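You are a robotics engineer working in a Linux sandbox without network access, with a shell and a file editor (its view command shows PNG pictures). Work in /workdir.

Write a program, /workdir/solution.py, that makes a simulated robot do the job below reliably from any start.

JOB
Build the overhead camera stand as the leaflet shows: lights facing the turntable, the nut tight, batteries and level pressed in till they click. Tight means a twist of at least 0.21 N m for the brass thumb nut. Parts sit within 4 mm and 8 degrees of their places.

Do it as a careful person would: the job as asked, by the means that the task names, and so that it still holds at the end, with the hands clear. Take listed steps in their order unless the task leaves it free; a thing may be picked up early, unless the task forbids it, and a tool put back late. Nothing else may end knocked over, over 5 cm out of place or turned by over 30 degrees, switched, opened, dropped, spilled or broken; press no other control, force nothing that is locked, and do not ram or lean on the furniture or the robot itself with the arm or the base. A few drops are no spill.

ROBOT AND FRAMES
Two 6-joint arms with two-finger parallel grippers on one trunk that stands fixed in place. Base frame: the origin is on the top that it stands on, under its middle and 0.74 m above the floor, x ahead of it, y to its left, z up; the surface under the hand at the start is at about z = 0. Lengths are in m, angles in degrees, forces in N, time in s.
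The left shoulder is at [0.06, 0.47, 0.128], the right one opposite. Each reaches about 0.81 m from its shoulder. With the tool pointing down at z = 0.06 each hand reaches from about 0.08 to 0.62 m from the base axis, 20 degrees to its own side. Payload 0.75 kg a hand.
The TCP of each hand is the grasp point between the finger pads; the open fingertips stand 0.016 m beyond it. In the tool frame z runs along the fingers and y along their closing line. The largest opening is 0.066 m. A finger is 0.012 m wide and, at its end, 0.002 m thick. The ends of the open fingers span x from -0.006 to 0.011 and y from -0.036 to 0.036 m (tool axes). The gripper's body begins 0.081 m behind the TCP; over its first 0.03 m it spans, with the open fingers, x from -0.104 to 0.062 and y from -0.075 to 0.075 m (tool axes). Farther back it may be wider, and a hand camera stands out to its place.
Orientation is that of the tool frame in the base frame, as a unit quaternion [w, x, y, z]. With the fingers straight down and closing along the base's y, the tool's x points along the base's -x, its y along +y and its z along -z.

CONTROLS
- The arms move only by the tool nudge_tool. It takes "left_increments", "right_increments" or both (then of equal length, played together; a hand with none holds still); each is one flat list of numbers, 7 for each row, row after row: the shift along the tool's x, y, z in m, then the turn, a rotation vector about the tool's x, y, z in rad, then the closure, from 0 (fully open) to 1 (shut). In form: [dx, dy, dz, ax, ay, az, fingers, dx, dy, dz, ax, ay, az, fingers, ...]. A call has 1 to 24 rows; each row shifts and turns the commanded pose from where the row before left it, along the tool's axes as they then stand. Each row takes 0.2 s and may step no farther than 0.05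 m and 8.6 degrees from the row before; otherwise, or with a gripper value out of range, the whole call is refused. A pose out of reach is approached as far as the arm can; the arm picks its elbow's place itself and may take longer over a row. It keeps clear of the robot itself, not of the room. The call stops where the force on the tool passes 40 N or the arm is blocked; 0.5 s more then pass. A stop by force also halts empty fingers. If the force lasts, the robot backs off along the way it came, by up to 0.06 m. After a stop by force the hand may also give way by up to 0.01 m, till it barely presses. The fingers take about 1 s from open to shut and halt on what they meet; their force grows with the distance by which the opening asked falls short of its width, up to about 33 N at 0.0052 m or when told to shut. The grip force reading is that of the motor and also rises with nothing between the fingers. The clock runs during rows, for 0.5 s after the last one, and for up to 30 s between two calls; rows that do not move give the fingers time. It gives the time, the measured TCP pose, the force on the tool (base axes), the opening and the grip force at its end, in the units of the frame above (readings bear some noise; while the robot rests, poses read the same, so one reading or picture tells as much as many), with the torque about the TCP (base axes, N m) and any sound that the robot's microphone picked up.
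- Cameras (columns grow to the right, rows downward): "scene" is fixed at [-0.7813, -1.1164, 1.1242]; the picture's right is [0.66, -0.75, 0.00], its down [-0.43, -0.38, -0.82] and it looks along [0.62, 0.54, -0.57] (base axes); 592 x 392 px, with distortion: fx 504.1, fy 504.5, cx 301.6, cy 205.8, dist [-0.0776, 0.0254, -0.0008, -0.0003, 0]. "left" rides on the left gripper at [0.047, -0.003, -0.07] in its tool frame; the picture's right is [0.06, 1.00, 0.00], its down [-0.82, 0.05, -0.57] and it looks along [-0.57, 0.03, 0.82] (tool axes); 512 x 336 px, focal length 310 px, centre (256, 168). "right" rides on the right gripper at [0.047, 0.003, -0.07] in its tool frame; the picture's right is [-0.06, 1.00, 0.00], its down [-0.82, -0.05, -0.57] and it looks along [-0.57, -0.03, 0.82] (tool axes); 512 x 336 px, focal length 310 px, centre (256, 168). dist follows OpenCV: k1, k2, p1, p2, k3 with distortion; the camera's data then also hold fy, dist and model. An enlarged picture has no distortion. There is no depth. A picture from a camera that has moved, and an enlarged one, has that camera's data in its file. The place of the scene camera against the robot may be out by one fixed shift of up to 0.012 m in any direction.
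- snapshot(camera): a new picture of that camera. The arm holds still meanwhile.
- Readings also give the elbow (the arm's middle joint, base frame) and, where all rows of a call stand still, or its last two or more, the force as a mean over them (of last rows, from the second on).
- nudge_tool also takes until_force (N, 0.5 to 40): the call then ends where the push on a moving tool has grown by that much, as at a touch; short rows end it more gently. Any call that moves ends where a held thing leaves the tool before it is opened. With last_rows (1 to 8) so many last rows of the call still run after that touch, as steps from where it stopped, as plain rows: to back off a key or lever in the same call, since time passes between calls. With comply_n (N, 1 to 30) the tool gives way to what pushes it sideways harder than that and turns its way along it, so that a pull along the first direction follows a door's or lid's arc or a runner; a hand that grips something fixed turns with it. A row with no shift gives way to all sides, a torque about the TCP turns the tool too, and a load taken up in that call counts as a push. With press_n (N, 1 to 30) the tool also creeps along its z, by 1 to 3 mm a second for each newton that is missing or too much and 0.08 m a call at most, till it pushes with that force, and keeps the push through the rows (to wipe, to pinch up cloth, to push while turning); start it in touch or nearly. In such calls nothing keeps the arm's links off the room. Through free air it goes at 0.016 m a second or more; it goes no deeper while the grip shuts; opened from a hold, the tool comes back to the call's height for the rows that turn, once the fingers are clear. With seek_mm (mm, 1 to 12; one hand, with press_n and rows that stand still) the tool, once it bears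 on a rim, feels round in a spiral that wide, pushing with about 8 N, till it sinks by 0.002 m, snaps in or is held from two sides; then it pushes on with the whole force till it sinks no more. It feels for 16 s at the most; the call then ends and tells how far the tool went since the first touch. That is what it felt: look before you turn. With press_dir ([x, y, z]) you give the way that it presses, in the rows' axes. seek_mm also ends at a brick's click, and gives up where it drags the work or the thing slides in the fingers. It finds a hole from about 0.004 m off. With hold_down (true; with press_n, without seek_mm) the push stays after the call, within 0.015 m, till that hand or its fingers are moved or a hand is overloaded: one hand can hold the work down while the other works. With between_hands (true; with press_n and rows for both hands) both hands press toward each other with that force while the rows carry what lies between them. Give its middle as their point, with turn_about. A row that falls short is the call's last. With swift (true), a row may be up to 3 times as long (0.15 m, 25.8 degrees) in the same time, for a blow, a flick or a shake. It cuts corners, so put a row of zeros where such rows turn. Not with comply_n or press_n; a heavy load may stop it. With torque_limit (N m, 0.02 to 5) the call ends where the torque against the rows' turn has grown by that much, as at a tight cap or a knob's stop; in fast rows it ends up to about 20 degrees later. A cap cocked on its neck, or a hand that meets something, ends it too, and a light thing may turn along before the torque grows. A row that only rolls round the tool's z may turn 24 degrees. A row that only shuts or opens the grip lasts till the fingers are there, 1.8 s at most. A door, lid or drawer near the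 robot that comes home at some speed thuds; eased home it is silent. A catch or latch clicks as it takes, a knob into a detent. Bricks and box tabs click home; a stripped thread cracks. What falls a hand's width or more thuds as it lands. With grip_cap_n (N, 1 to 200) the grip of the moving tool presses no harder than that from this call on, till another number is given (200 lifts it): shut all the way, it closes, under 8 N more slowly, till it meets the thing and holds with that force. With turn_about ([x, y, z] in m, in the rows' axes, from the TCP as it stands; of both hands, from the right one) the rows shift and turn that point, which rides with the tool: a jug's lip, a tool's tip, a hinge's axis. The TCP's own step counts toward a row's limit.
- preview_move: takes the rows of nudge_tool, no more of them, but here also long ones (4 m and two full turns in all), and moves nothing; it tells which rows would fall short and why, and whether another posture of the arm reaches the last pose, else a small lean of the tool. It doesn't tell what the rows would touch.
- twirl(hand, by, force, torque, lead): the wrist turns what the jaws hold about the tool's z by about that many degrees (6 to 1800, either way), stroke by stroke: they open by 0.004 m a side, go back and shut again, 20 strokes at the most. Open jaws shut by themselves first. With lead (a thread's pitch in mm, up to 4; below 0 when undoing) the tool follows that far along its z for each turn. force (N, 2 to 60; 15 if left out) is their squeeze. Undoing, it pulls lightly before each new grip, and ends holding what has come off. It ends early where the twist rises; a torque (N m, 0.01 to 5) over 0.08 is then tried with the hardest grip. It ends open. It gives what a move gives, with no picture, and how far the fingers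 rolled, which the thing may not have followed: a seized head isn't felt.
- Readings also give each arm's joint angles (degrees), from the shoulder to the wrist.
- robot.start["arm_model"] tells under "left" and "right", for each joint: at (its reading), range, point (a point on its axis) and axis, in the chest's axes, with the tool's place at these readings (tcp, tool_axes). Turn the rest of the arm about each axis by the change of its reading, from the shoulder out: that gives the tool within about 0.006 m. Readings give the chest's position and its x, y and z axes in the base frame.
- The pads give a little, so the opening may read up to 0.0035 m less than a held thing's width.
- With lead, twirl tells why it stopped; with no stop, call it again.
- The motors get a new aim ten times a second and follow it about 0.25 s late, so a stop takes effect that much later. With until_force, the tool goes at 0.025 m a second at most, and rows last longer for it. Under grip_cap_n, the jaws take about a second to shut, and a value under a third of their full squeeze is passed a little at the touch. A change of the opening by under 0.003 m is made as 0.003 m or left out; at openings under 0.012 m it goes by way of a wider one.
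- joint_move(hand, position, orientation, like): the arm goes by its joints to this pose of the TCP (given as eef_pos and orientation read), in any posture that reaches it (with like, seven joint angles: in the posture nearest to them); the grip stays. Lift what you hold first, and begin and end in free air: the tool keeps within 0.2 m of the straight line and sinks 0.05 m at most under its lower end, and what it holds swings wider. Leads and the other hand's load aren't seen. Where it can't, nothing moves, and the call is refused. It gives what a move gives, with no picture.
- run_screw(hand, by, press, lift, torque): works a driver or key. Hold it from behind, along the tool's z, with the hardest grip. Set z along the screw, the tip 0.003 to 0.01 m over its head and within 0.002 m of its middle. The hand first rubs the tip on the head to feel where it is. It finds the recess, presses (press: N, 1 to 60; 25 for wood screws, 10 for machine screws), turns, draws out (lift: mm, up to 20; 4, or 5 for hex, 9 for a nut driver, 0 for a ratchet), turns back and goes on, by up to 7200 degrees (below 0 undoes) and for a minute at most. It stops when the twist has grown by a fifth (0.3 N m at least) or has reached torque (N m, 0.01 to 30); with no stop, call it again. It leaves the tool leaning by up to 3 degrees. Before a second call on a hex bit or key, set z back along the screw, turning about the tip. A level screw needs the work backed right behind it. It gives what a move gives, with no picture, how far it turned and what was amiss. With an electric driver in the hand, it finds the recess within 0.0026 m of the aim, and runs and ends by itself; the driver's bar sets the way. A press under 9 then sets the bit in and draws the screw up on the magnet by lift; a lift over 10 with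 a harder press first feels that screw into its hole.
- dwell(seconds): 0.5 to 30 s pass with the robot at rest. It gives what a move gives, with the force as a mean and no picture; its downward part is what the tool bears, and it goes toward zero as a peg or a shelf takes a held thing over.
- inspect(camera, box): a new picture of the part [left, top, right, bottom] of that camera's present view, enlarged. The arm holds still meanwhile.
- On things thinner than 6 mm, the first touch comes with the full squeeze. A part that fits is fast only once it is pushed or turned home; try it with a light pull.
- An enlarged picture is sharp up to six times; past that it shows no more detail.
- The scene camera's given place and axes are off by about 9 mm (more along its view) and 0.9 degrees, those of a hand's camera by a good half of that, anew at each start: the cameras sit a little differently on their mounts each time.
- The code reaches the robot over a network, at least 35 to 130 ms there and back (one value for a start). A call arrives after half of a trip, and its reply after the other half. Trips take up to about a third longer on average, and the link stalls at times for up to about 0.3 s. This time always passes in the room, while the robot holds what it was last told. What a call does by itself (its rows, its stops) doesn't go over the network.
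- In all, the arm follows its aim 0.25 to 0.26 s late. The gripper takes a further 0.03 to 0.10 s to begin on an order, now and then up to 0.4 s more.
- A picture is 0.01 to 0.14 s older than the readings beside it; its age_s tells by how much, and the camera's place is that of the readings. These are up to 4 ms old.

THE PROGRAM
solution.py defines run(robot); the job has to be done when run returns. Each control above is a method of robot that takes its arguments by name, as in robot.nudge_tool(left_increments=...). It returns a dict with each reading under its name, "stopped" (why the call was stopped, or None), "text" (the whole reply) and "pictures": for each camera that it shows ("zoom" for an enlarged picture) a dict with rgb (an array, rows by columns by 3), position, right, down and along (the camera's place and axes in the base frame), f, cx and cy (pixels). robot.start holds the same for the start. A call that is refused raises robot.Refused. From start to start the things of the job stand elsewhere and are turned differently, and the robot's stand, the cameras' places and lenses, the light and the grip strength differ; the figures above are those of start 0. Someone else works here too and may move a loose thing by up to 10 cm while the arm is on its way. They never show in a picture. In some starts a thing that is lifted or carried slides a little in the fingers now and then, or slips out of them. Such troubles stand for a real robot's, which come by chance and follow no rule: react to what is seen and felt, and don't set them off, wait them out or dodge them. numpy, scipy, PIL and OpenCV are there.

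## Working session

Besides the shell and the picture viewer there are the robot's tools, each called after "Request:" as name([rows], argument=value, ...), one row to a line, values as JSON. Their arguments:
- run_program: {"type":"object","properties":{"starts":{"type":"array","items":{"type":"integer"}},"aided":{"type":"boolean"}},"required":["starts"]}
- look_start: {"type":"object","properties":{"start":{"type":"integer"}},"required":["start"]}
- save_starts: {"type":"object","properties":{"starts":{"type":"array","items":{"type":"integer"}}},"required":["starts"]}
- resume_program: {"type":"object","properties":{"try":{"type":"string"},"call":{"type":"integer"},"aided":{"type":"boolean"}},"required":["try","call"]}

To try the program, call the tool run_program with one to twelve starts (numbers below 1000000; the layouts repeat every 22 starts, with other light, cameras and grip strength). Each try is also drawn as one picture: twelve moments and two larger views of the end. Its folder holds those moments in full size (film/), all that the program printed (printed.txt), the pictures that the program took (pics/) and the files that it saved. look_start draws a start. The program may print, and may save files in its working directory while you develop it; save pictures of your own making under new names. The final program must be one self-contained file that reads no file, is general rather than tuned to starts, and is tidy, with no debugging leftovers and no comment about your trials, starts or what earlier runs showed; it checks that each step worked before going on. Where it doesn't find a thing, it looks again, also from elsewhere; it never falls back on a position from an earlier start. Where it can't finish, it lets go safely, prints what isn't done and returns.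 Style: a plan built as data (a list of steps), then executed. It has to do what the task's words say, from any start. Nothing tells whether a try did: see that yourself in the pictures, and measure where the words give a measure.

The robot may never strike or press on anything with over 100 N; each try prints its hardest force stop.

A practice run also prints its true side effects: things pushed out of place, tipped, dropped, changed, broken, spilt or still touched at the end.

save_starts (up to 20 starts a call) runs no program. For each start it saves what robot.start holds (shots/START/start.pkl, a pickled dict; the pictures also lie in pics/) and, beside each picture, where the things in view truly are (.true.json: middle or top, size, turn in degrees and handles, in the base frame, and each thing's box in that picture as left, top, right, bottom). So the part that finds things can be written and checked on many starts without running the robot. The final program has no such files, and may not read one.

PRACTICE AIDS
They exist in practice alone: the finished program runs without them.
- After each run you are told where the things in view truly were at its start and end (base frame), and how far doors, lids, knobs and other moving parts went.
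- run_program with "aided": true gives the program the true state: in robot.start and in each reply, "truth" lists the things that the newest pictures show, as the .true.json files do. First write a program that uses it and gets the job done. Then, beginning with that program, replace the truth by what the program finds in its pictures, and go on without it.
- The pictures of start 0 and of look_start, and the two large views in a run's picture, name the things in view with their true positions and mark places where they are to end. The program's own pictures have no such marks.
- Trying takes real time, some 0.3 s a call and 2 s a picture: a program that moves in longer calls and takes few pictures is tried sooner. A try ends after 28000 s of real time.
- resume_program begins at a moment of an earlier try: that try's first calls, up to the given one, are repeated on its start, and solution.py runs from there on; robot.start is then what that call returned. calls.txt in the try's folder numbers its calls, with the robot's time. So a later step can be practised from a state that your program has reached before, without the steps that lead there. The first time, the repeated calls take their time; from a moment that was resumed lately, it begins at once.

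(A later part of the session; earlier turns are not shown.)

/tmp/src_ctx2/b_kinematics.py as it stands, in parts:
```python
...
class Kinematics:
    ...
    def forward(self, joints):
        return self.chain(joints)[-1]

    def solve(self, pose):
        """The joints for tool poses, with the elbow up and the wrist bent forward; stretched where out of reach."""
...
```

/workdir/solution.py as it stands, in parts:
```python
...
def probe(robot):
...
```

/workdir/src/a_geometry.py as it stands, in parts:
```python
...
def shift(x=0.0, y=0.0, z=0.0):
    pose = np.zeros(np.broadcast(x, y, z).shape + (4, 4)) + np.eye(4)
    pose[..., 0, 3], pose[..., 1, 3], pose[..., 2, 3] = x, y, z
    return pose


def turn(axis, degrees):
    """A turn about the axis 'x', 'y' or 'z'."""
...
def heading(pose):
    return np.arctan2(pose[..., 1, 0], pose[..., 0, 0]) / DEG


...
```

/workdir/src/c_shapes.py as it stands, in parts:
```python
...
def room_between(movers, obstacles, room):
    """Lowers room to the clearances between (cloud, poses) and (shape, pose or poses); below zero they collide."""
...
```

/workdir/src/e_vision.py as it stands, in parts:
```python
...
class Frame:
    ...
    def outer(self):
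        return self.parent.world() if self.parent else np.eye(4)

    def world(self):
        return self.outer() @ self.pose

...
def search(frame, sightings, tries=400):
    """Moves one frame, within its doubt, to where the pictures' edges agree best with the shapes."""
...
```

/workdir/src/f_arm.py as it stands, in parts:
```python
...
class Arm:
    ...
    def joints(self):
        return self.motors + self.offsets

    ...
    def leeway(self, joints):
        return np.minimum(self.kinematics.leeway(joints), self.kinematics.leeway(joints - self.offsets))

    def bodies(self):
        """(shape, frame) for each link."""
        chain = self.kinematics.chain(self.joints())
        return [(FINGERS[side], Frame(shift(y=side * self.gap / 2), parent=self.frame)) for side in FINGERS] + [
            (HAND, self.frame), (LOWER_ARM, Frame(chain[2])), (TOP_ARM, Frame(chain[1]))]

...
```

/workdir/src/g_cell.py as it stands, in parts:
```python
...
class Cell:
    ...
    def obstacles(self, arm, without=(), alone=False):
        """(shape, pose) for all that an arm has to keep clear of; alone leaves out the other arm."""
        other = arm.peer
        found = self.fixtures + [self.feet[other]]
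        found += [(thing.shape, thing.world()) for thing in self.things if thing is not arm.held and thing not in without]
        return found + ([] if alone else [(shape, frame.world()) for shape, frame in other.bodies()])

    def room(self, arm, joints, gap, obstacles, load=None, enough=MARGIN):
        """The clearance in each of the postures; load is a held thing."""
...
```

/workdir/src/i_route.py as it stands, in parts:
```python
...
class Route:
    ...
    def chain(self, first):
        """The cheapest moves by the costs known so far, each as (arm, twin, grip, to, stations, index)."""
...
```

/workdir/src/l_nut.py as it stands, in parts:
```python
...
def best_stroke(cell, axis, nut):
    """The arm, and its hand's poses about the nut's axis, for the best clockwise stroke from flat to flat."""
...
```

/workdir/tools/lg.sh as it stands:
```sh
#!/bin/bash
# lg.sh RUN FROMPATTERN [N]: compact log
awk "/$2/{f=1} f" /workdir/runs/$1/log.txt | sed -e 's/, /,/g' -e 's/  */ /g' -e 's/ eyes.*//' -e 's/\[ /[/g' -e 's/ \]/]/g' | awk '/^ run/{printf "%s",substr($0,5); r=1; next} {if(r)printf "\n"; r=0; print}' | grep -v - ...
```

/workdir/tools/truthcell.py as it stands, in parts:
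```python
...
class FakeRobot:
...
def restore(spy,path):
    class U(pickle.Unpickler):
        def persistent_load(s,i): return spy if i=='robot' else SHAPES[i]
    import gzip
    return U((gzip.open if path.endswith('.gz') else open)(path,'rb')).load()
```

View /workdir/runs/028_start7/see051.jpg

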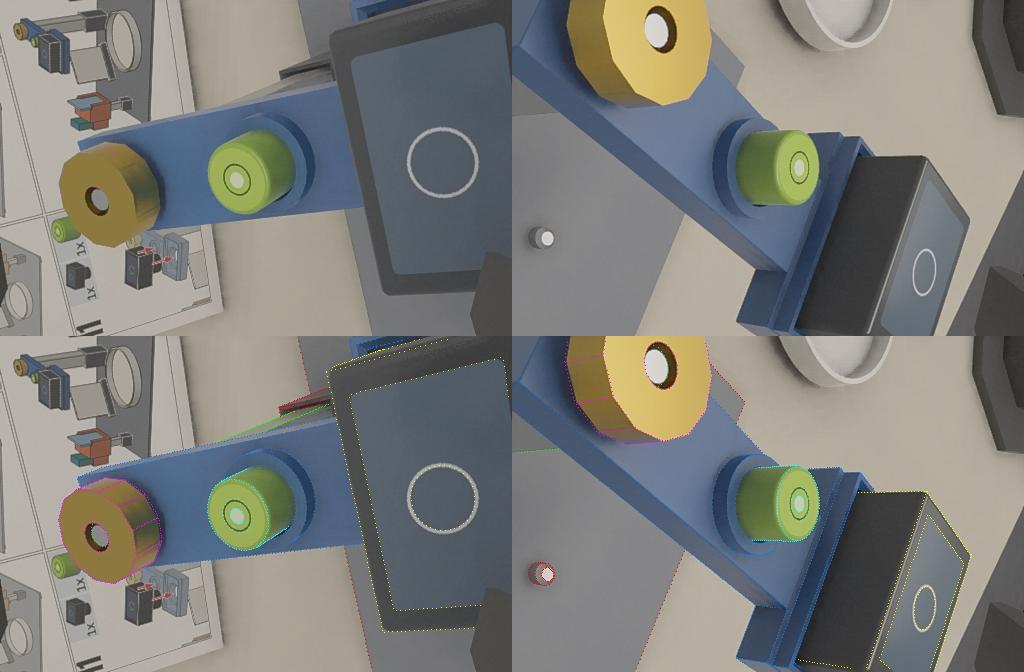

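```bash
cd /workdir; tools/lg.sh 028_start8 "## left battery" 80 230 | grep -v -E "^ push"; echo; tools/lg.sh 028_start2 "## left battery" 50 200 | grep -E "push|press|heard|look|lower"
```

```text
## left battery real 963 cpu 119 mem 233
 take light battery left to seat tilt 30 pad [0. 2. 14.] call 336
 see 31 0.3s battery 0.99/346 d[-0.4,-0.1,-1.7,0.0,0.6,-0.0]
 [-2.4 -1.2 -7.2] [0.5 -0.1 0.7]
 see 32 0.5s battery 0.99/337 d[-0.1,0.0,-0.0,0.0,-0.1,-0.0]
 [-0.5 1.6 -0.2]
 took gap 29.0
 [0.6 2. 0.] [-0.8 1.3 -0.1]
 see 33 4.7s diffuser 0.82/722 d[-0.1,-0.5,-0.9,-0.0,-0.2,-0.6] light 0.85/2367 d[-0.3,-0.1,-0.3,0.3,0.4,-0.3] battery 0.81/1487 d[0.0,-1.4,1.5,0.1,0.4,-0.3] base 0.84/1072 d[0.3,0.4,-0.0,0.0,0.0,0.1] post 0.86/31 d[-0.1,0.1,-0.3,
 look call 360 off [0.4 -3.8 33.8 0.2 0.2 -0.5] F [-0.3,-0.5,1.4] gap 29.0
 [-0.3 0.1 -0.4]
 see 34 5.0s diffuser 0.84/743 d[-0.1,0.2,0.1,0.1,0.0,0.1] light 0.83/2406 d[0.1,0.1,0.1,-0.2,0.0,0.3] battery 0.79/1460 d[0.0,-0.1,0.1,0.0,0.3,-0.0] base 0.83/1136 d[0.1,0.3,0.0,-0.0,0.0,0.0]
 look call 366 off [0.3 -0.7 28.7 0.1 0.1 0.1] F [0.7,-0.9,1.1] gap 29.0
 [-0.1 0.1 0.5]
 [1.1 -0.2 2.]
 see 35 4.4s diffuser 0.56/718 d[0.6,-0.8,-0.8,-1.2,-0.7,2.0] light 0.78/2391 d[0.0,0.4,0.3,2.2,-0.6,-0.5] battery 0.81/1183 d[0.1,0.3,-0.3,0.4,-0.6,0.2] base 0.86/1279 d[0.1,-0.1,0.0,-0.0,0.0,0.0]
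 look call 374 off [-0.2 0.1 19.9 -1. 0.2 1.7] F [0.5,2.2,4.2] gap 29.0
 wiggle call 376 off [-2.7 3.4 19.8 1.7 0.6 0.2] F [-4.4,5.2,13.7] gap 29.0
 lower call 376 off [-2.7 3.4 19.8 1.7 0.6 0.2] F [-4.4,5.2,13.7] gap 29.0
 pressed False
 see 36 5.5s diffuser 0.37/770 d[0.3,-0.3,0.6,-0.4,0.1,-0.6] light 0.52/2410 d[0.0,0.2,-0.2,-0.4,-0.7,1.0] battery 0.80/1088 d[0.2,-2.6,4.0,1.9,-2.8,1.0] base 0.72/1333 d[-0.6,-0.1,0.0,0.0,0.0,-0.1]
 look call 394 off [0.2 -2.6 13.9 1.9 -2.8 1.] F [-0.3,-0.4,-2.8] gap 40.9
 TROUBLE the left battery didn't stay in its seat < work carry_out
== checkpoint mend_394 call 394 t 740.7
== checkpoint left_battery_394 call 394 t 740.7
## left battery real 1115 cpu 140 mem 233
 take light battery left to seat tilt 3 pad [-0. -0. 46.] call 394
 see 37 1.0s light 0.94/403 d[-0.0,-0.2,0.1,1.1,0.3,-0.3] battery 0.85/469 d[0.7,-0.3,0.8,-5.9,-0.8,-0.3] base 0.57/235 d[-0.0,-0.4,-0.0,0.0,-0.0,0.2]
 [-1.8 -1.8 -0.3] [-1.1 0.1 1.] [-1.3 -1.4 0.4] [1.1 -1.4 0.2]
 see 38 0.8s light 0.97/314 d[-0.0,0.2,0.0,2.5,0.2,-0.1] battery 0.88/318 d[-0.2,0.5,0.3,-0.1,-0.0,-0.1] base 0.56/63 d[0.6,-0.1,0.0,-0.0,0.0,0.0]
 [-0.6 1.8 0.4]
 took gap 29.0
 [-2.1 -0. 0.4] [0.4 0.1 0.7]
 see 39 4.1s diffuser 0.89/867 d[0.1,-0.3,0.8,0.1,-0.9,0.4] light 0.81/2396 d[0.0,-0.5,-0.1,-3.9,0.9,0.3] battery 0.80/1343 d[-1.0,2.7,2.2,2.6,1.4,0.7] base 0.85/838 d[-0.4,0.3,-0.0,-0.0,-0.0,-0.3]
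 look call 422 off [-1.9 2.3 32.1 6.5 1.4 0.3] F [0.4,0.1,0.7] gap 29.0
 [0.4 0.5 0.1]
 [0.4 0.2 0.2]
 see 40 4.3s diffuser 0.74/968 d[0.1,-0.5,-0.2,-0.6,0.2,0.2] light 0.75/2548 d[0.4,0.2,0.7,1.0,-0.5,-0.6] battery 0.74/1012 d[1.0,-1.3,-1.7,-1.7,-1.2,0.8] base 0.82/757 d[-0.4,0.0,-0.0,-0.0,0.0,0.0] post 0.90/62 d[0.2,-0.2,0.7,0.5
 look call 430 off [-0.4 -0.2 17. -2.7 -1. 1.] F [0.9,0.2,1.7] gap 29.0
 lower call 432 off [-1.6 1.8 9.8 0.6 0.5 -0.] F [0.7,0.5,4.4] gap 29.0
 ! 440 nudge_tool None left joints allow a turn about the tool's z of: [310.0,-30.0]|heard: snap
 pressed True
 see 41 4.2s diffuser 0.58/937 d[-0.2,-0.7,-0.3,-1.7,-0.2,-0.2] light 0.64/2539 d[0.4,0.1,-0.1,3.6,0.6,-0.3] battery 0.84/827 d[-0.1,0.6,-0.0,1.3,0.2,0.5] base 0.52/925 d[-0.1,0.2,0.1,0.0,0.0,0.2] post 0.69/70 d[0.2,0.2,-0.7,-1.2,
 look call 450 off [-0.1 0.6 0.1 1.3 0.2 0.5] F [0.3,0.0,-2.9] gap 40.9
 BUILT left battery [-0.1 0.6 0.1 1.3 0.2 0.5] true [0.9 -0. 0.7] tilt 174 yaw -180.0
 TRUE wcard -3,2,-0/6 bcard 2,4,-0/6 lpost -1,1,0/2 lligh -4,1,0/6 ldiff -7,1,3/6 lbatt -6,1,-2/174
 see 42 1.5s card 0.35/767 d[0.2,0.3,0.4,0.1,-0.4,0.3] base 0.87/1869 d[0.8,-0.0,-0.0,-0.0,-0.0,-0.0]
 see 43 1.8s card 0.90/782 d[-0.1,-0.4,0.1,-6.1,0.3,-0.3] base 0.92/1920 d[-0.0,0.0,-0.0,-0.0,0.0,-0.0]
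 see 44 1.5s card 0.56/772 d[0.3,1.6,0.4,1.2,-0.6,-0.1] base 0.90/2539 d[0.2,-0.3,0.0,0.0,0.0,-0.0]
 see 45 2.6s diffuser 0.71/768 d[0.2,4.5,0.2,2.9,0.8,0.0] light 0.80/1896 d[-0.5,0.1,0.5,-0.1,-0.7,0.2] battery 0.88/438 d[0.3,0.1,0.1,-0.8,-0.6,1.8] base 0.92/825 d[-0.6,0.2,-0.0,-0.0,-0.0,0.0] post 0.81/99 d[-0.5,-0.0,0.5,0.9,-1
 see 46 2.7s diffuser 0.53/745 d[-0.2,0.2,0.0,-0.2,0.5,-0.7] light 0.77/2195 d[0.2,-0.4,-0.1,0.4,0.4,0.2] battery 0.92/620 d[-0.5,-0.7,-0.3,-0.4,0.2,-1.9] base 0.82/618 d[0.3,-0.1,-0.0,0.0,-0.0,-0.1]
END real 1317 cpu 166

 look call 361 off [1.3 -3.1 33.7 0.2 0.5 0.5] F [0.4,0.2,2.4] gap 29.0
 look call 375 off [-1.1 0.2 29.6 -0.2 1.1 -0.7] F [1.2,0.0,1.4] gap 29.0
 look call 383 off [0. 0.1 16.8 -1.8 -0.6 0.2] F [1.1,-0.6,1.0] gap 29.0
 lower call 386 off [-1.4 1.9 9.6 0.5 -0.1 0.2] F [0.2,0.0,6.1] gap 29.0
 push [1.3 0.8 -1.7] [-0.5 0.2 5.3] gap 29.0
 push [1.1 1.1 -2.] [0.3 1.4 8.5] gap 29.0
 push [0.8 1.9 -2.7] [-1.4 1.2 12.9] gap 29.0
 push [1. 1.8 -2.9] [0. 1.9 15.8] gap 29.0
 push [1. 1.9 -3.2] [2.2 1.4 17.3] gap 29.0
 push [1. 2.2 -3.8] [0.6 3.9 20.3] gap 28.7
 ! 393 nudge_tool None left joints allow a turn about the tool's z of: [40.0,-300.0]|heard: snap
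 push [-0.3 3.6 -11.3] [2.6 -0.2 16.5] gap 28.7
 push [-0.5 4. -11.8] [1.9 1.5 20.8] gap 28.7
 push [1.7 0.6 -9.9] [-0.7 1.9 4.6] gap 28.7
 pressed True
 look call 403 off [-0.7 1.6 -0.7 4.1 1.1 -0.2] F [3.3,-2.1,-0.7] gap 40.9
```

```bash
cd /workdir; grep -E "stroke|see .* nut|BUILT nut" runs/028_start9/log.txt | sed -e 's/eyes.*//' -e 's/, /,/g' | awk '/stroke/{print substr($0,1,190); next} /BUILT/{print; exit} {match($0,/nut [^ ]* d[^ ]*/); print "      ",substr($0,RSTART,RLENGTH)}' | tail -32; echo; grep -E "stroke" runs/028_start7/log.txt | tail -4 | cut -c1-260;  grep -E "stroke" runs/028_start4/log.txt | tail -3 | cut -c1-260; grep -E "stroke" runs/028_start1/log.txt | tail -3 | cut -c1-260; grep -E "stroke" runs/028_start6/log.txt | tail -3 | cut -c1-260
```

```text
       nut 0.94/282 d[-0.1,-0.1,-0.0,0.0,-0.1,0.8]
       nut 0.69/1064 d[0.3,0.3,1.2,-0.3,0.4,-0.4]
       nut 0.68/1020 d[0.0,0.1,-0.3,0.7,0.0,-0.3]
       nut 0.71/1029 d[0.7,0.0,-0.3,-0.3,0.6,-2.6]
       nut 0.73/615 d[-0.6,-0.2,-0.1,0.3,-0.1,-0.4]
  stroke right 120 tilt 32 z 192.4 -> 120 peak 0.00 gap 26.3 0.13 0.14 0.11 0.13 0.07 0.08 0.11 0.11 0.10 0.15
  stroke right 120 tilt 33 z 192.4 -> 120 peak 0.04 gap 26.3 0.13 0.13 0.11 0.13 0.10 0.10 0.10 0.07 0.11 0.09
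       nut 0.67/1212 d[0.4,0.3,-0.3,0.0,0.1,1.1]
  stroke right 120 tilt 33 z 191.9 -> 120 peak 0.02 gap 26.3 0.13 0.12 0.13 0.11 0.07 0.08 0.11 0.10 0.11 0.12
  stroke right 120 tilt 33 z 191.9 -> 120 peak 0.06 gap 26.3 0.11 0.14 0.15 0.10 0.13 0.04 0.10 0.10 0.09 0.11
       nut 0.68/1242 d[0.1,0.0,-0.8,0.0,-0.0,-2.7]
  stroke right 120 tilt 33 z 191.3 -> 120 peak 0.04 gap 26.3 0.12 0.10 0.12 0.13 0.09 0.11 0.14 0.11 0.14 0.12
  stroke right 120 tilt 33 z 191.3 -> 120 peak 0.03 gap 26.3 0.13 0.14 0.08 0.07 0.07 0.09 0.07 0.13 0.13 0.11
       nut 0.69/1236 d[0.1,-0.0,-0.8,-0.1,0.1,0.9]
  stroke right 120 tilt 33 z 190.5 -> 120 peak 0.06 gap 26.3 0.18 0.16 0.12 0.12 0.08 0.11 0.14 0.10 0.11 0.13
  stroke right 120 tilt 33 z 190.5 -> 120 peak 0.04 gap 26.3 0.15 0.14 0.14 0.11 0.11 0.08 0.09 0.12 0.13 0.15
       nut 0.67/1291 d[-0.1,-0.0,-0.7,-0.3,1.0,-2.1]
  stroke right 120 tilt 33 z 189.7 -> 120 peak 0.02 gap 26.3 0.13 0.11 0.14 0.07 0.06 0.08 0.11 0.10 0.13 0.10
  stroke right 120 tilt 32 z 189.7 -> 120 peak 0.04 gap 26.3 0.17 0.10 0.07 0.13 0.09 0.12 0.10 0.09 0.12 0.11
       nut 0.69/1192 d[0.1,-0.2,-1.4,-0.0,-0.0,-2.0]
  stroke right 120 tilt 32 z 188.6 -> 120 peak 0.15 gap 26.3 0.14 0.14 0.10 0.09 0.07 0.08 0.13 0.12 0.11 0.27
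  stroke right 120 tilt 33 z 188.6 -> 120 peak 0.22 gap 26.3 0.14 0.10 0.11 0.13 0.07 0.10 0.09 0.14 0.13 0.34
       nut 0.68/1217 d[-0.1,-0.2,-0.6,-0.4,0.0,-1.3]
  stroke right 120 tilt 32 z 187.8 -> 120 peak 0.22 gap 26.3 0.11 0.16 0.11 0.10 0.09 0.12 0.10 0.08 0.13 0.34
       nut 0.70/1261 d[0.1,0.3,-0.0,0.1,0.1,-1.0]
  stroke right 120 tilt 33 z 187.7 -> 120 peak 0.21 gap 26.3 0.15 0.11 0.10 0.08 0.05 0.09 0.11 0.09 0.15 0.33
       nut 0.68/1241 d[-0.6,-0.2,-1.2,-0.1,-0.3,2.2]
  stroke right 120 tilt 32 z 186.6 -> 120 peak 0.27 gap 26.3 0.15 0.11 0.12 0.12 0.07 0.06 0.07 0.14 0.15 0.39
       nut 0.70/1250 d[-0.1,-0.2,-0.3,0.0,-0.0,0.6]
  stroke right 120 tilt 33 z 186.3 -> 120 peak 0.32 gap 26.3 0.14 0.13 0.09 0.12 0.11 0.05 0.12 0.13 0.15 0.44
       nut 0.68/1267 d[-0.0,-0.1,-0.3,0.2,0.2,0.1]
  BUILT nut [-0.3 -0.4  0.3 -0.7  1.7  0. ] true [ 1.8 -4.3 -1.8] tilt 1 yaw -18.0

  stroke left 120 tilt 15 z 186.5 -> 120 peak 0.04 gap 26.4 0.10 0.10 0.10 0.09 0.06 0.08 0.06 0.12 0.11 0.08
  stroke left 120 tilt 15 z 185.0 -> 120 peak 0.03 gap 26.4 0.11 0.10 0.10 0.11 0.06 0.06 0.09 0.08 0.07 0.09
  stroke left 120 tilt 15 z 185.0 -> 120 peak 0.22 gap 26.4 0.06 0.08 0.12 0.06 0.08 0.11 0.10 0.09 0.13 0.30
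  stroke left 120 tilt 15 z 185.4 -> 12 peak 0.39 gap 26.4 0.47
  stroke left 330 tilt 1 z 186.5 -> 330 peak 0.04 gap 26.2 0.09 0.15 0.10 0.11 0.10 0.12 0.13 0.11 0.14 0.10 0.10 0.06 0.09 0.11 0.10 0.08 0.08 0.10 0.13 0.14 0.11 0.11 0.09 0.12 0.09 0.10 0.13 0.14
  stroke left 330 tilt 0 z 185.4 -> 330 peak 0.07 gap 26.2 0.09 0.10 0.09 0.11 0.13 0.15 0.09 0.17 0.12 0.13 0.14 0.16 0.13 0.08 0.09 0.12 0.10 0.11 0.12 0.12 0.10 0.14 0.14 0.12 0.11 0.15 0.12 0.10
  stroke left 330 tilt 1 z 184.3 -> 192 peak 0.34 gap 26.2 0.13 0.13 0.15 0.13 0.14 0.12 0.10 0.15 0.13 0.13 0.12 0.11 0.11 0.07 0.18 0.19 0.31 0.35 0.44
  stroke right 300 tilt 0 z 187.6 -> 300 peak 0.05 gap 26.4 0.14 0.04 0.08 0.09 0.12 0.03 0.10 0.09 0.10 0.09 0.09 0.06 0.08 0.12 0.13 0.12 0.11 0.09 0.07 0.09 0.10 0.10 0.12 0.11 0.14
  stroke right 300 tilt 1 z 186.4 -> 300 peak 0.08 gap 26.4 0.11 0.10 0.07 0.07 0.10 0.09 0.13 0.14 0.10 0.11 0.10 0.08 0.11 0.09 0.10 0.12 0.09 0.12 0.12 0.13 0.09 0.11 0.09 0.14 0.17
  stroke right 300 tilt 1 z 185.5 -> 78 peak 0.34 gap 26.4 0.06 0.12 0.08 0.09 0.10 0.35 0.34 0.43
  stroke right 120 tilt 24 z 184.7 -> 120 peak 0.04 gap 26.2 0.10 0.12 0.12 0.10 0.10 0.10 0.09 0.10 0.10 0.14
  stroke right 120 tilt 24 z 184.7 -> 120 peak 0.06 gap 26.2 0.15 0.13 0.11 0.09 0.05 0.06 0.08 0.10 0.11 0.12
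  stroke right 120 tilt 23 z 183.7 -> 57 peak 0.34 gap 26.2 0.08 0.06 0.12 0.33 0.27 0.38 0.42
```

```bash
cd /workdir; cat tools/truthcell.py tools/core.py; grep -n -E "## nut|BUILT nut" runs/028_start9/log.txt; awk '/## nut/{f=1} f' runs/028_start9/log.txt | grep -E "^ +(see|!)" | cut -c1-90 | head -30; ls runs/028_start9/cp*
```

```text
"""dev: build a Cell from truth lists"""
import sys; sys.path.insert(0,'/workdir/tools')
from core import *
KINDS={k.name:k for k in list(globals().values()) if isinstance(k,Kind)}
class FakeRobot:
    def __init__(s,start): s.start=start
def merge(lists):
    T=[]
    for L in lists:
        for t in L:
            if not any(u['name']==t['name'] and np.linalg.norm(np.subtract(u['centre'],t['centre']))<.01 for u in T): T.append(t)
    return T
def saved_truth(k): return merge([json.load(open(f))['things'] for f in glob.glob(f'/workdir/shots/{k}/pics/*.true.json')])
def truth_pose(t):
    kind=KINDS[t['name']]; c=np.array(t['centre'])*1000; R=turn('z',t['yaw']+(180 if kind in(LIGHT,BRACKET) else 0))
    if kind is BATTERY and t['tilt']>45: R=R@LYING
    m=kind.shape.middle.copy()
    if kind is BASE: m[2]=30.5
    return shift(*c)@R@shift(*-m)
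def fill(cell,T):
    by=lambda n:[t for t in T if t['name']==n]
    def add(kind,pose,parent=None):
        th=Thing(kind,pose)
        if parent: th.anchor(pose,spread((1,1,.3,1.5,1.5,2)),parent)
        else: th.lie_at(pose)
        cell.things.append(th); return th
    for t in T:
        k=KINDS.get(t['name'])
        if k in(BASE,TURNTABLE,LIGHT,BATTERY,BRACKET,NUT,CAMERA,LEVEL):
            P=truth_pose(t); P[2,3]=k.resting(np.block([[P[:3,:3],np.zeros((3,1))],[np.zeros(3),1]]))[2,3] if k is not BASE else 0
            th=add(k,P)
            if k is BASE: cell.base=th
    p=[np.array(t['centre'][:2])*1000 for t in by('light post')]; d=p[1]-p[0]
    block=add(BLOCK,shift(*(p[0]+p[1])/2)@turn('z',np.degrees(np.arctan2(d[1],d[0]))))
    for k,x in((POST,-55),(COLUMN,0),(POST,55)): add(k,shift(x,0,6),block)
    b=by('black bounce card')[0]; c=np.array(b['centre'][:2])*1000; d=c-np.array(by('daylight diffuser')[0]['centre'][:2])*1000
    R=turn('z',b['yaw']); R=R if R[:2,1]@d>0 else R@turn('z',180)
    rack=add(RACK,shift(*c)@R@shift(y=-66))
    for k,y in((DIFFUSER,-66),(DIFFUSER,-22),(WHITE_CARD,22),(BLACK_CARD,66)): add(k,shift(0,y,6),rack)

Picture.__getstate__=lambda s:{k:v for k,v in s.__dict__.items() if k not in('smooth','distances')}
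Picture.arm=None
SHAPES={'S'+k.name:k.shape for k in KINDS.values()}; SHAPES.update({'K'+k.name:k for k in KINDS.values()})
SHAPES.update(HAND=HAND,LOWER=LOWER_ARM,TOP=TOP_ARM,FOOT=FOOT,MAST=MAST,F1=FINGERS[1],F2=FINGERS[-1]); IDS={id(v):k for k,v in SHAPES.items()}
class P(pickle.Pickler):
    def persistent_id(s,o): return 'robot' if type(o).__name__=='Spy' else IDS.get(id(o))
def restore(spy,path):
    class U(pickle.Unpickler):
        def persistent_load(s,i): return spy if i=='robot' else SHAPES[i]
    import gzip
    return U((gzip.open if path.endswith('.gz') else open)(path,'rb')).load()
"""dev: load src modules (a..upto) into one namespace"""
import glob, os, pickle, sys, json
import numpy as np, cv2
from PIL import Image
np.set_printoptions(precision=2,suppress=True,linewidth=200)
for _f in sorted(glob.glob('/workdir/src/[a-z]_*.py')):
    exec(compile(open(_f).read(),_f,'exec'),globals())
def overlay(pic, sightings, scale=2, gamma=0.6, crop=None):
    im=(255*(pic.rgb/255.)**gamma).astype(np.uint8)
    im=cv2.resize(im,None,fx=scale,fy=scale,interpolation=cv2.INTER_CUBIC)
    cols=[(255,0,0),(0,255,0),(0,120,255),(255,255,0),(255,0,255),(0,255,255)]
    k=0
    for s in sightings:
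        if s.picture is not pic or not s.fitted: continue
        t=s.find_trace(sightings)
        for u,v in t.pixel:
            x,y=int((u+.5)*scale),int((v+.5)*scale)
            im[y:y+1,x:x+1]=cols[k%6]
            if scale>=2: im[y:y+2,x:x+2]=cols[k%6]
        k+=1
    return im
def sheet(ims,out,cols=3,labels=None,scale=1.0):
    h=max(i.shape[0] for i in ims); w=max(i.shape[1] for i in ims)
    M=np.zeros((h*((len(ims)+cols-1)//cols),w*cols,3),np.uint8)
    for k,i in enumerate(ims):
        i=np.ascontiguousarray(i).copy()
        if labels: cv2.putText(i,str(labels[k]),(4,16),cv2.FONT_HERSHEY_SIMPLEX,0.5,(255,255,0),1,cv2.LINE_AA)
        M[(k//cols)*h:(k//cols)*h+i.shape[0],(k%cols)*w:(k%cols)*w+i.shape[1]]=i
    if scale!=1: M=cv2.resize(M,None,fx=scale,fy=scale,interpolation=cv2.INTER_AREA)
    Image.fromarray(M).save(out if '/' in out else '/workdir/pics/'+out)
137:## nut real 794 cpu 111 mem 233
213:  BUILT nut [-0.3 -0.4  0.3 -0.7  1.7  0. ] true [ 1.8 -4.3 -1.8] tilt 1 yaw -18.0
   see 27 0.5s nut 0.99/510 d[0.1, -0.0, 0.0, -0.1, 0.1, 7.7] eyes [[-0.3, 0.0, 1.3, -0.1,
   see 28 0.6s nut 0.94/282 d[-0.1, -0.1, -0.0, 0.0, -0.1, 0.8] eyes [[0.2, -0.0, -0.8, -0
   see 29 7.7s arm 0.91/2332 d[-0.4, -0.4, -0.5, -0.3, -1.1, 3.4] nut 0.69/1064 d[0.3, 0.3
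   see 30 6.5s arm 0.87/2995 d[0.0, 0.2, 0.5, -0.1, 0.1, -0.0] nut 0.68/1020 d[0.0, 0.1, -
   see 31 5.2s arm 0.89/3310 d[-0.5, -0.0, -0.3, 0.3, 0.5, -2.4] nut 0.71/1029 d[0.7, 0.0,
   see 32 1.3s arm 0.94/1467 d[0.1, -0.1, 0.1, 0.2, 0.6, -1.2] nut 0.73/615 d[-0.6, -0.2, 
   see 33 1.9s arm 0.93/1346 d[0.3, -0.0, 0.2, -0.1, -0.9, 1.3] nut 0.67/1212 d[0.4, 0.3, 
   see 34 1.8s arm 0.92/1319 d[-0.0, -0.0, 0.1, -0.0, 0.0, -0.2] nut 0.68/1242 d[0.1, 0.0,
   see 35 1.9s arm 0.92/1365 d[-0.0, 0.0, -0.0, 0.1, -0.1, -0.2] nut 0.69/1236 d[0.1, -0.0
   see 36 2.0s arm 0.93/1345 d[-0.1, -0.0, -0.1, -0.0, 1.0, -0.2] nut 0.67/1291 d[-0.1, -0
   see 37 2.1s arm 0.93/1413 d[0.0, 0.2, -0.6, -0.2, -0.0, -0.2] nut 0.69/1192 d[0.1, -0.2
   see 38 1.8s arm 0.92/1442 d[0.1, -0.0, 0.3, -0.2, -0.1, 0.2] nut 0.68/1217 d[-0.1, -0.2
   see 39 2.0s arm 0.92/1358 d[-0.2, -0.1, 0.4, 0.3, -0.0, 0.1] nut 0.70/1261 d[0.1, 0.3, 
   see 40 1.7s arm 0.91/1378 d[0.6, 0.3, -0.9, 0.6, 0.3, 0.3] nut 0.68/1241 d[-0.6, -0.2, 
   see 41 1.8s arm 0.90/1444 d[0.1, 0.2, -0.1, 1.2, 0.1, -0.4] nut 0.70/1250 d[-0.1, -0.2,
   see 42 1.8s arm 0.88/1444 d[-0.0, 0.1, -0.1, 1.0, -0.1, 0.0] nut 0.68/1267 d[-0.0, -0.1
   see 43 0.6s camera 0.95/1266 d[0.2, -0.3, 0.0, 0.0, 0.0, 0.4] base 0.90/353 d[-0.1, 0.3
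   see 44 1.1s camera 0.96/1076 d[0.2, -0.2, 0.1, 0.0, 0.0, 0.1] base 0.89/334 d[-0.1, -0.
   see 45 5.4s camera 0.82/3180 d[0.4, -0.7, 2.5, -0.3, 0.2, -0.2] base 0.94/1599 d[0.3, -
   see 46 5.2s camera 0.85/3144 d[-0.6, 0.2, -6.2, 0.2, 1.0, 0.1] base 0.94/1309 d[-0.1, -
   see 47 4.9s camera 0.83/2959 d[-0.2, 0.1, -0.2, 0.2, 0.2, 0.1] base 0.95/1295 d[-0.2, -
   see 48 8.9s camera 0.86/2856 d[0.3, 0.1, 0.2, 0.1, -0.4, -0.1] base 0.95/1427 d[0.1, 0.
   see 49 4.7s camera 0.89/2608 d[-0.1, 0.6, 0.3, 0.4, -0.1, -0.3] base 0.93/1646 d[-0.1, 
   see 50 0.4s level 0.88/589 d[0.2, 0.8, 0.0, -0.2, 0.2, 0.0] eyes [[0.7, -0.1, 0.4, 0.2,
   see 51 0.4s level 0.94/296 d[0.2, -0.1, 0.0, 0.0, 0.1, 0.0] eyes [[0.2, 0.1, 0.5, 0.1, 
   see 52 6.3s level 0.80/696 d[-0.6, 0.7, 2.4, -0.9, -1.1, -0.0] camera 0.82/1631 d[-0.5,
   see 53 6.0s level 0.86/498 d[-0.5, 0.2, 0.0, 0.8, 1.8, 0.0] camera 0.79/1451 d[-0.1, 0.
   see 54 6.1s level 0.95/646 d[0.1, 0.2, -0.2, -1.0, -0.5, 0.0] camera 0.80/1864 d[0.2, 0
   see 55 1.3s level 0.89/546 d[-0.1, 0.0, 0.1, 0.9, 0.3, -0.0] arm 0.83/1315 d[0.1, 0.1, 
   see 56 2.9s level 0.94/689 d[0.0, -0.3, -0.2, -0.5, 0.0, 0.0] camera 0.88/432 d[-0.2, -
runs/028_start9/cp_arm_178.pkl
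runs/028_start9/cp_arm_216.pkl
runs/028_start9/cp_arm_234.pkl
runs/028_start9/cp_camera_635.pkl
runs/028_start9/cp_column_130.pkl
runs/028_start9/cp_column_68.pkl
runs/028_start9/cp_level_696.pkl
runs/028_start9/cp_mend_129.pkl
runs/028_start9/cp_mend_214.pkl
runs/028_start9/cp_mend_219.pkl
runs/028_start9/cp_nut_279.pkl
```

```bash
cd /workdir; cat > /tmp/n1.py <<'E'
import sys; sys.path.insert(0,'/workdir/tools')
from truthcell import *
cell,pics,wanted,fresh=restore(None,'runs/028_start9/see041.pkl.gz')
nut=[t for t in cell.things if t.kind is NUT][0]
axis=nut.outer() @ shift(z=nut.pose[2, 3]) @ turn("z", heading(nut.pose))
arm,hands=best_stroke(cell,axis,nut)
J=arm.kinematics.solve(axis@hands)
print(arm.hand,len(hands),'peer',arm.peer.joints(),'now',arm.joints(), 'offsets',arm.offsets)
print(J[::4],arm.leeway(J)[::4])
for shape,pose in cell.obstacles(arm,[nut]):
    r=cell.room(arm,J,27,[(shape,pose)],enough=60)
    if r.min()<55: print(IDS.get(id(shape)),r[::3].round(0))
print(arm.kinematics.limits)
E
OMP_NUM_THREADS=1 python3 /tmp/n1.py
```

```text
right 25 peer [ 44.82   0.16  93.53  26.97  49.37 -44.21] now [ 68.03  29.86  53.16 -32.33  85.05  68.89] offsets [ 0.81  0.03 -0.56 -0.44 -0.3   3.03]
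[[ 47.81  36.96  41.32  21.54  92.73 -68.58]
 [ 49.41  29.22  54.76  17.2   79.85 -50.41]
 [ 52.05  24.7   62.27  10.05  71.16 -28.57]
 [ 55.38  22.92  65.22   0.37  67.42  -3.88]
 [ 58.81  23.86  63.83  -9.71  69.36  21.24]
 [ 61.71  27.52  58.02 -17.73  76.54  44.05]
 [ 63.64  34.04  47.05 -22.83  87.9   63.28]] [ 9.66 16.38 20.13 21.61 20.92 18.01 12.53]
Scamera column [6. 6. 6. 6. 6. 6. 6. 6. 6.]
Scamera arm [4. 4. 4. 4. 5. 5. 5. 5. 6.]
F2 [41. 38. 41. 51. 48. 34. 24. 12.  1.]
F1 [40. 36. 39. 38. 36. 42. 46. 41. 21.]
HAND [34. 37. 34. 32. 34. 37. 40. 25. 15.]
[[-175.  175.]
 [-104.   70.]
 [   2.  178.]
 [-175.  175.]
 [-105.  126.]
 [-175.  175.]]
```

View /workdir/runs/028_start9/see042.jpg

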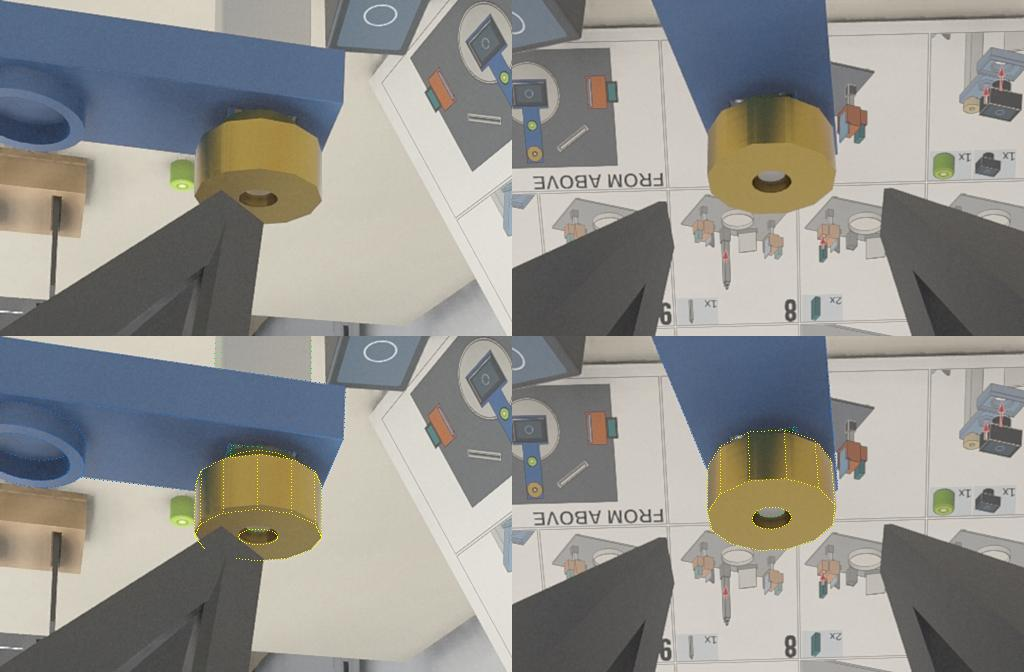

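```bash
cd /workdir; cat > /tmp/p1.py <<'E'
import sys; sys.path.insert(0,'/workdir/tools')
from truthcell import *
import re, collections
out,start=pickle.load(open('runs/028_start11/probe.pkl','rb'))
print(len(out))
c=collections.Counter(re.sub(r'[-\d.]+','#',o[2])[:260] for o in out)
for k,v in c.most_common(12): print(v,repr(k))
for o in out[200:]:
    if 'body' in o[2]: print(o[2][:600]); break
E
OMP_NUM_THREADS=1 python3 /tmp/p1.py
```

```text
500
348 'every row is in reach'
10 'right hand would fall short: row # (row #: the arm would meet the other arm; short by # m and # degrees; no clear posture reaches the last pose from here; it does with the tool turned by [#, #, #] degrees about the base axes)'
9 "right hand would fall short: row #, #, #, #, # (row #: the arm would meet the robot's body; short by # m and # degrees; no clear posture reaches the last pose from here)"
9 'right hand would fall short: row #, #, # (row #: the arm would meet the other arm; short by # m and # degrees; no clear posture reaches the last pose from here; it does with the tool turned by [#, #, #] degrees about the base axes)'
8 "right hand would fall short: row # (row #: the arm would meet the robot's body; short by # m and # degrees; no clear posture reaches the last pose from here; it does with the tool turned by [#, #, #] degrees about the base axes)"
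7 "right hand would fall short: row #, # (row #: the arm would meet the robot's body; short by # m and # degrees; no clear posture reaches the last pose from here)"
7 'right hand would fall short: row #, #, #, #, #, # (row #: the arm would meet the other arm; short by # m and # degrees; no clear posture reaches the last pose from here; it does with the tool turned by [#, #, #] degrees about the base axes)'
6 "right hand would fall short: row #, #, #, #, #, # (row #: the arm would meet the robot's body; short by # m and # degrees; no clear posture reaches the last pose from here)"
6 "right hand would fall short: row #, # (row #: the arm would meet the robot's body; short by # m and # degrees; no clear posture reaches the last pose from here; it does with the tool turned by [#, #, #] degrees about the base axes)"
6 'right hand would fall short: row #, # (row #: the arm would meet the other arm; short by # m and # degrees; no clear posture reaches the last pose from here; it does with the tool turned by [#, #, #] degrees about the base axes)'
5 "right hand would fall short: row #, #, #, # (row #: the arm would meet the robot's body; short by # m and # degrees; no clear posture reaches the last pose from here)"
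5 "right hand would fall short: row #, #, # (row #: the arm would meet the robot's body; short by # m and # degrees; no clear posture reaches the last pose from here)"
right hand would fall short: row 24 (row 24: the arm would meet the robot's body; short by 0.023 m and 5.0 degrees; no clear posture reaches the last pose from here; it does with the tool turned by [3.0, 7.0, 13.0] degrees about the base axes)
```

```bash
cd /workdir; grep -h -B3 -A3 "would meet" runs/027_start3/log.txt | cut -c1-330 | head -20; cat > /tmp/p2.py <<'E'
import sys; sys.path.insert(0,'/workdir/tools')
from truthcell import *
import re
out,start=pickle.load(open('runs/028_start11/probe.pkl','rb'))
cell=Cell(FakeRobot(start)); L,R=cell.arms
rows=[]
for n,(lm,line,text) in enumerate(out):
    m=re.search(r'fall short: row (\d+)',text); first=int(m.group(1))-1 if m else 24
    why='ok' if not m else 'body' if 'body' in text else 'other' if 'other arm' in text else 'x'
    L.motors=lm; L.frame.pose=L.kinematics.forward(lm); L.gap=66
    ch=R.kinematics.chain(line)
    hand=[(c,ch[-1]) for c in HAND_CLOUDS]; fing=[(c,ch[-1]@shift(y=s*33)) for s in FINGERS for c in FINGER_CLOUDS[s]]
    low=[(c,ch[2]) for c in LOWER_ARM_CLOUDS]; top=[(c,ch[1]) for c in TOP_ARM_CLOUDS]
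    f=lambda m,o: room_between(m,o,np.full(24,150.))
    peer=[(s,fr.world()) for s,fr in L.bodies()]
    D=np.array([f(hand,[cell.feet[R]]),f(fing,[cell.feet[R]]),f(low,[cell.feet[R]]),f(hand+fing,[(TOP_ARM,ch[1])]),f(hand,[(MAST,np.eye(4))]),f(fing,[(MAST,np.eye(4))]),f(low+top,[(MAST,np.eye(4))]),f(hand,peer[2:]),f(fing,peer),f(low+top,peer)]).T
    rows.append((n,why,first,D,cell.room(R,line,66,cell.obstacles(R)[1:],enough=150),line))
pickle.dump(rows,open('/tmp/rows.pkl','wb'))
print('hand-foot fing-foot low-foot hand-top | hand-mast fing-mast link-mast | hand-peer fing-peer link-peer')
for w in('body','other','x'):
    bad=[(r[4][r[2]],r) for r in rows if r[1]==w]; bad.sort(key=lambda b:-b[0]); print(w,len(bad),np.percentile([b[0] for b in bad],[10,50,90,100]) if bad else '')
    for room,r in bad[:12]: print(r[0],r[2],'%.0f'%room,r[3][r[2]].round(0),r[5][r[2]].round(0))
E
OMP_NUM_THREADS=1 python3 /tmp/p2.py
```

```text
   look call 247 off [ 3.6  2.8 30.5  1.3  0.   1.7] F [-0.2, 0.2, 1.0] gap 10.9
      run [0.4 0.1 0.5]
   settle left 2 calls miss [0.44 0.08 0.55] ang 0.09 bias [ 0.22 -1.45 -0.28 -0.29 -0.39  0.45] fric [0.27 0.7  0.44 0.12 0.09 0.32]
   ! 251 nudge_tool None right hand out of reach, approached as far as the arm can: row 10 (row 10: the arm would meet the robot's body; short by 0.011 m and 5.0 degrees)|right joints allow a turn about the tool's z of: [130.0, 0.0]
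  TROUBLE the right arm was stopped (out of reach) < work carry_out put_in enter line_up look observe travel_alone move
== checkpoint mend_251 call 251 t 496.7
== checkpoint left_post_254 call 254 t 501.5
hand-foot fing-foot low-foot hand-top | hand-mast fing-mast link-mast | hand-peer fing-peer link-peer
body 66 [-26.44  -6.93  28.76  49.64]
96 21 50 [ 80.  55. 150.  84. 150. 150. 150. 150. 150. 150.] [ -3.  14. 133. -21.  93. -57.]
92 23 41 [ 83.  41. 150.  53. 150. 150. 150. 150. 150. 150.] [  75.  -24.  143.   13.   83. -163.]
79 19 37 [ 76.  47. 150.  37. 150. 150. 150. 150. 150. 150.] [-67.  -3. 138.  12. 100. -85.]
67 17 36 [ 66.  39. 150.  79. 150. 150. 150. 150. 150. 150.] [-10.   4. 137. -23.  88.  -8.]
91 22 33 [ 63.  34. 150.  33. 150. 150. 150. 150. 150. 150.] [-64. -27. 147.  14.  77. -70.]
90 15 32 [ 80.  32. 150.  38. 150. 150. 150. 150. 150. 150.] [-57. -27. 145.  16.  81.  31.]
44 22 30 [ 88.  35. 150.  30. 150. 150. 150. 150. 150. 150.] [ 102.  -45.  150.    5.   68. -112.]
21 22 28 [ 58.  37. 149.  36. 150. 150. 150. 150. 150. 150.] [ 17. -30. 150.  11.  72. -39.]
25 18 26 [ 73.  26. 150.  50. 150. 150. 145. 150. 150. 150.] [115. -13. 140.  -6.  86. -59.]
35 22 25 [ 65.  25. 147.  35. 150. 150. 150. 150. 150. 150.] [ 38. -14. 143.   9.  87. -52.]
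30 19 24 [ 58.  24. 130.  90. 150. 150. 150. 150. 150. 150.] [ -33.   21.  134.   21.   87. -120.]
61 16 22 [ 54.  22. 134.  72. 150. 150. 150. 150. 150. 150.] [ 29. -11. 144.   2.  66. -77.]
other 86 [-16.45 -12.15  -6.5   -3.04]
427 23 -3 [150. 150. 150. 150. 128. 149. 129.  31.  -3. 109.] [ 76.   3.  62.   4.  64. -36.]
206 22 -5 [150. 150. 150. 150. 130. 150. 150. -29.  -5.  12.] [  73.   18.   52.    6.   76. -118.]
327 21 -6 [150. 150. 150. 150. 150. 150. 150. -16.  32.  -6.] [  63.   32.   52.  -58.   79. -115.]
373 18 -6 [150. 150. 150. 150. 148. 150. 150. -16.  -6.  -5.] [ 65.  20.  70.  39.  58. -18.]
367 12 -6 [150. 150. 150. 150. 119. 150. 118.  -6.  31.  -9.] [ 79.   2.  84. -40.  97. -94.]
248 17 -6 [150. 150. 150. 150. 149. 135. 150. -11.  -6.  19.] [70. 14. 64. 19. 98. 17.]
490 18 -6 [150. 150. 150. 150. 150. 150. 150.  19.  -6.  72.] [  66.    9.   54.    3.   61. -123.]
406 22 -6 [150. 150. 150. 150. 150. 150. 150. -16.  -1. -16.] [ 65.  20.  72. -24.  89.  77.]
223 23 -6 [150. 150. 150. 150.  54. 101.  62.  -6. -10.  56.] [ 90.   7.  65. -19.  76. -17.]
362 18 -7 [150. 150. 150. 150. 130. 150. 150. -26.  -7.  39.] [  65.    0.   89.   63.   50. -108.]
369 21 -7 [150. 150. 150. 150.  74. 150.  64. -28.  -7.  18.] [ 90.  -5.  92. -53.  58. -38.]
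358 17 -7 [150. 150. 150. 150. 140. 139. 120. -12.  -3. -27.] [ 78.   4.  93. -33.  41.  93.]
x 0 
```

```bash
cd /workdir; grep -E "^(250|251|252)\b" runs/027_start3/calls.txt | cut -c1-300; cat > /tmp/p3.py <<'E'
import sys; sys.path.insert(0,'/workdir/tools')
from truthcell import *
job=restore(None,'runs/027_start3/cp_mend_251.pkl'); job=job[0] if isinstance(job,tuple) else job
cell=job.cell; L,R=cell.arms
print('R',R.motors,'L',L.motors,R.offsets)
J=R.joints()[None]
for shape,pose in cell.obstacles(R)+[cell.feet[R]]:
    r=cell.room(R,J,66,[(shape,pose)],enough=100)
    print(IDS.get(id(shape)),r.round(0),end='; ')
print(R.kinematics.forward(R.motors).round(2))
rows=pickle.load(open('/tmp/rows.pkl','rb'))
ok=np.array([np.r_[r[3][k],r[5][k]] for r in rows[:200] for k in range(r[2])])
bad=np.array([np.r_[r[3][r[2]],r[5][r[2]]] for r in rows if r[1]=='body'])
print('bad elbow',np.sort(bad[:,12]).round(0))
for lo in range(110,155,5):
    s=ok[(ok[:,12]>lo)&(ok[:,12]<=lo+5)]; b=bad[(bad[:,12]>lo)&(bad[:,12]<=lo+5)]
    if len(s): print(lo,len(s),'ok min',s[:,:4].min(0).round(0),len(b),'bad max',np.minimum(b[:,1],b[:,3]).max().round(0) if len(b) else '')
print(bad[bad[:,12]<128].round(0))
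E
OMP_NUM_THREADS=1 python3 /tmp/p3.py
```

```text
250 490.1 s inspect
251 496.7 s nudge_tool
252 497.9 s nudge_tool
R [ 89.71  -6.39 140.06 -25.5   89.55   6.68] L [  81.87   28.62   76.31   -4.81   46.69 -160.07] [ 0.08  0.53 -0.32  0.73 -2.97  0.5 ]
None [46.]; None [46.]; None [46.]; None [46.]; MAST [46.]; FOOT [46.]; Sstand base [46.]; Sleaflet [46.]; Scard rack [46.]; Sdaylight diffuser [46.]; Sdaylight diffuser [46.]; Swhite bounce card [46.]; Sblack bounce card [46.]; Spost block [46.]; Slight post [46.]; Scamera column [46.]; Slight post [46.]; Sturntable [46.]; Scamera arm [46.]; Spanel light [46.]; Spanel light [46.]; Slight battery [46.]; Slight battery [46.]; Ssmall camera [46.]; Sbrass thumb nut [46.]; Sbubble level [46.]; F2 [46.]; F1 [32.]; HAND [45.]; LOWER [46.]; TOP [46.]; FOOT [46.]; [[  -0.11   -0.9     0.43  146.6 ]
 [  -0.76   -0.21   -0.62 -350.8 ]
 [   0.64   -0.39   -0.66   94.1 ]
 [   0.      0.      0.      1.  ]]
bad elbow [ 43.  53.  57.  57.  58.  63.  64.  66.  66.  66.  71.  75.  80.  81.  82.  83.  84.  84.  84.  85.  88.  89.  90.  90.  92.  93.  94.  97.  98. 102. 117. 119. 133. 134. 135. 137. 138. 138. 139.
 140. 142. 143. 143. 143. 143. 143. 143. 144. 144. 145. 145. 146. 146. 147. 147. 149. 149. 149. 149. 150. 150. 152. 153. 154. 155. 156.]
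110 385 ok min [131.  70. 150. 116.] 0 bad max 
115 506 ok min [ 74.  62. 150. 121.] 2 bad max 150.0
120 513 ok min [ 62.  50. 143. 105.] 0 bad max 
125 478 ok min [ 74.  36. 147.  78.] 0 bad max 
130 373 ok min [ 47.  24. 124.  49.] 3 bad max 55.0
135 274 ok min [ 21.  21. 101.  33.] 5 bad max 39.0
140 185 ok min [ 4. 14. 75.  6.] 10 bad max 41.0
145 106 ok min [17. 10. 83. -1.] 9 bad max 33.0
150 50 ok min [30. 23. 56. -1.] 6 bad max 36.0
[[ 150.  150.  150.  150.  -22.   -4.  -15.  150.  150.  150.  109.   18.   88.  -61.   84.   81.]
 [ 150.  150.  150.  150.   -9.    6.  -26.  150.  150.  150.   97.   27.   83.  -22.   91.  -31.]
 [ 150.  150.  150.  150.  -28.   -1.   -6.  150.  150.  150.  111.   15.   90.  -57.   90.   17.]
 [ 150.  150.  150.  150.  -18.  -11.    2.  150.  150.  150.   94.   32.   71.    6.   63.   64.]
 [ 150.  150.  150.  150.   13.   -7.   97.  150.  150.  150.   81.   23.   85.   42.   64.  139.]
 [ 150.  150.  150.  150.  -27.   -7.  -23.  150.  150.  150.   97.   43.   53.  -26.  106. -144.]
 [ 150.  150.  150.  150.    3.   -6.   92.  150.  150.  150.   83.   31.   66.   42.  102.  -81.]
 [ 150.  150.  150.  150.   28.   -8.   81.  150.  150.  150.   79.   10.  119.   72.   45.  113.]
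 [ 150.  150.  150.  150.  -21.   46.   38.  150.  150.  150.   97.    4.   94.  -13.   72.  -37.]
 [ 150.  150.  150.  150.  -28.   32.    9.  150.  150.  150.  113.   12.   89.  -22.   96.   46.]
 [ 150.  150.  150.  150.   -7.  -20.   69.  150.  150.  150.   85.   13.   98.   78.   40. -115.]
 [ 150.  150.  150.  150.   33.  -13.   82.  150.  150.  150.   75.   25.   92.   73.   75.  113.]
 [ 150.  150.  150.  150.   34.  -11.   93.  150.  150.  150.   77.   40.   66.   43.   88.  -75.]
 [ 150.  150.  150.  150.  -28.   34.    3.  150.  150.  150.   94.   18.  102.  -31.   67.  -27.]
 [ 150.  150.  150.  150.  -24.  -13.   10.  150.  150.  150.   92.   40.   63.    0.   86.   71.]
 [ 150.  150.  150.  150.  -27.   55.  -33.  150.  150.  150.  101.   26.   81.  -68.   90. -123.]
 [ 150.  150.  150.  150.   17.  -12.   78.  150.  150.  150.   75.   37.   84.   45.   67. -101.]
 [ 150.  150.  150.  150.  -28.  -20.  -30.  150.  150.  150.  105.   22.   84.  -54.   69.   -6.]
 [ 150.  150.  150.  150.  -28.    1.   40.  150.  150.  150.  100.    4.   84.  -20.   52.  -45.]
 [ 150.  150.  150.  150.  -15.  -24.   63.  150.  150.  150.   87.   33.   64.   23.   97.  -40.]
 [ 150.  150.  150.  150.  -26.  -23.   14.  150.  150.  150.  104.   10.   80.  -21.   73. -115.]
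 [ 150.  150.  150.  150.  -26.  -16.   -7.  150.  150.  150.   96.   18.   90.   -0.   82. -107.]
 [ 150.  150.  150.  150.  -13.   -9.  -30.  150.  150.  150.  102.   32.   58.  -15.   92.   33.]
 [ 150.  150.  150.  150.  -18.   -9.   14.  150.  150.  150.   97.   17.   57.    1.   97. -145.]
 [ 150.  150.  150.  150.  -14.  -10.   -7.  150.  150.  150.   96.   26.   75.   -6.   80.   58.]
 [ 150.  150.  150.  150.   15.  -11.   61.  150.  150.  150.   87.   44.   43.   27.  101.  -78.]
 [ 150.  150.  150.  150.  -18.    8.    7.  150.  150.  150.  100.   20.   57.  -19.   97.  -49.]
 [ 150.  150.  150.  150.   10.  -17.   85.  150.  150.  150.   80.   31.   82.   37.   61.  131.]
 [ 150.  150.  150.  150.  -22.   45.   49.  150.  150.  150.  108.    2.   97.  -30.   81.  -20.]
 [ 150.  150.  150.  150.  -15.   19.  -31.  150.  150.  150.   99.   31.   93.  -68.   69.  161.]
 [ 150.  150.  150.  150.   10.  -15.   57.  150.  150.  150.  110.   10.  117.  -44.   50.  -98.]
 [ 150.  150.  150.  150.  -18.    8.  -18.   86.   49.  150.  116.   20.   66.  -74.  109. -113.]]
```

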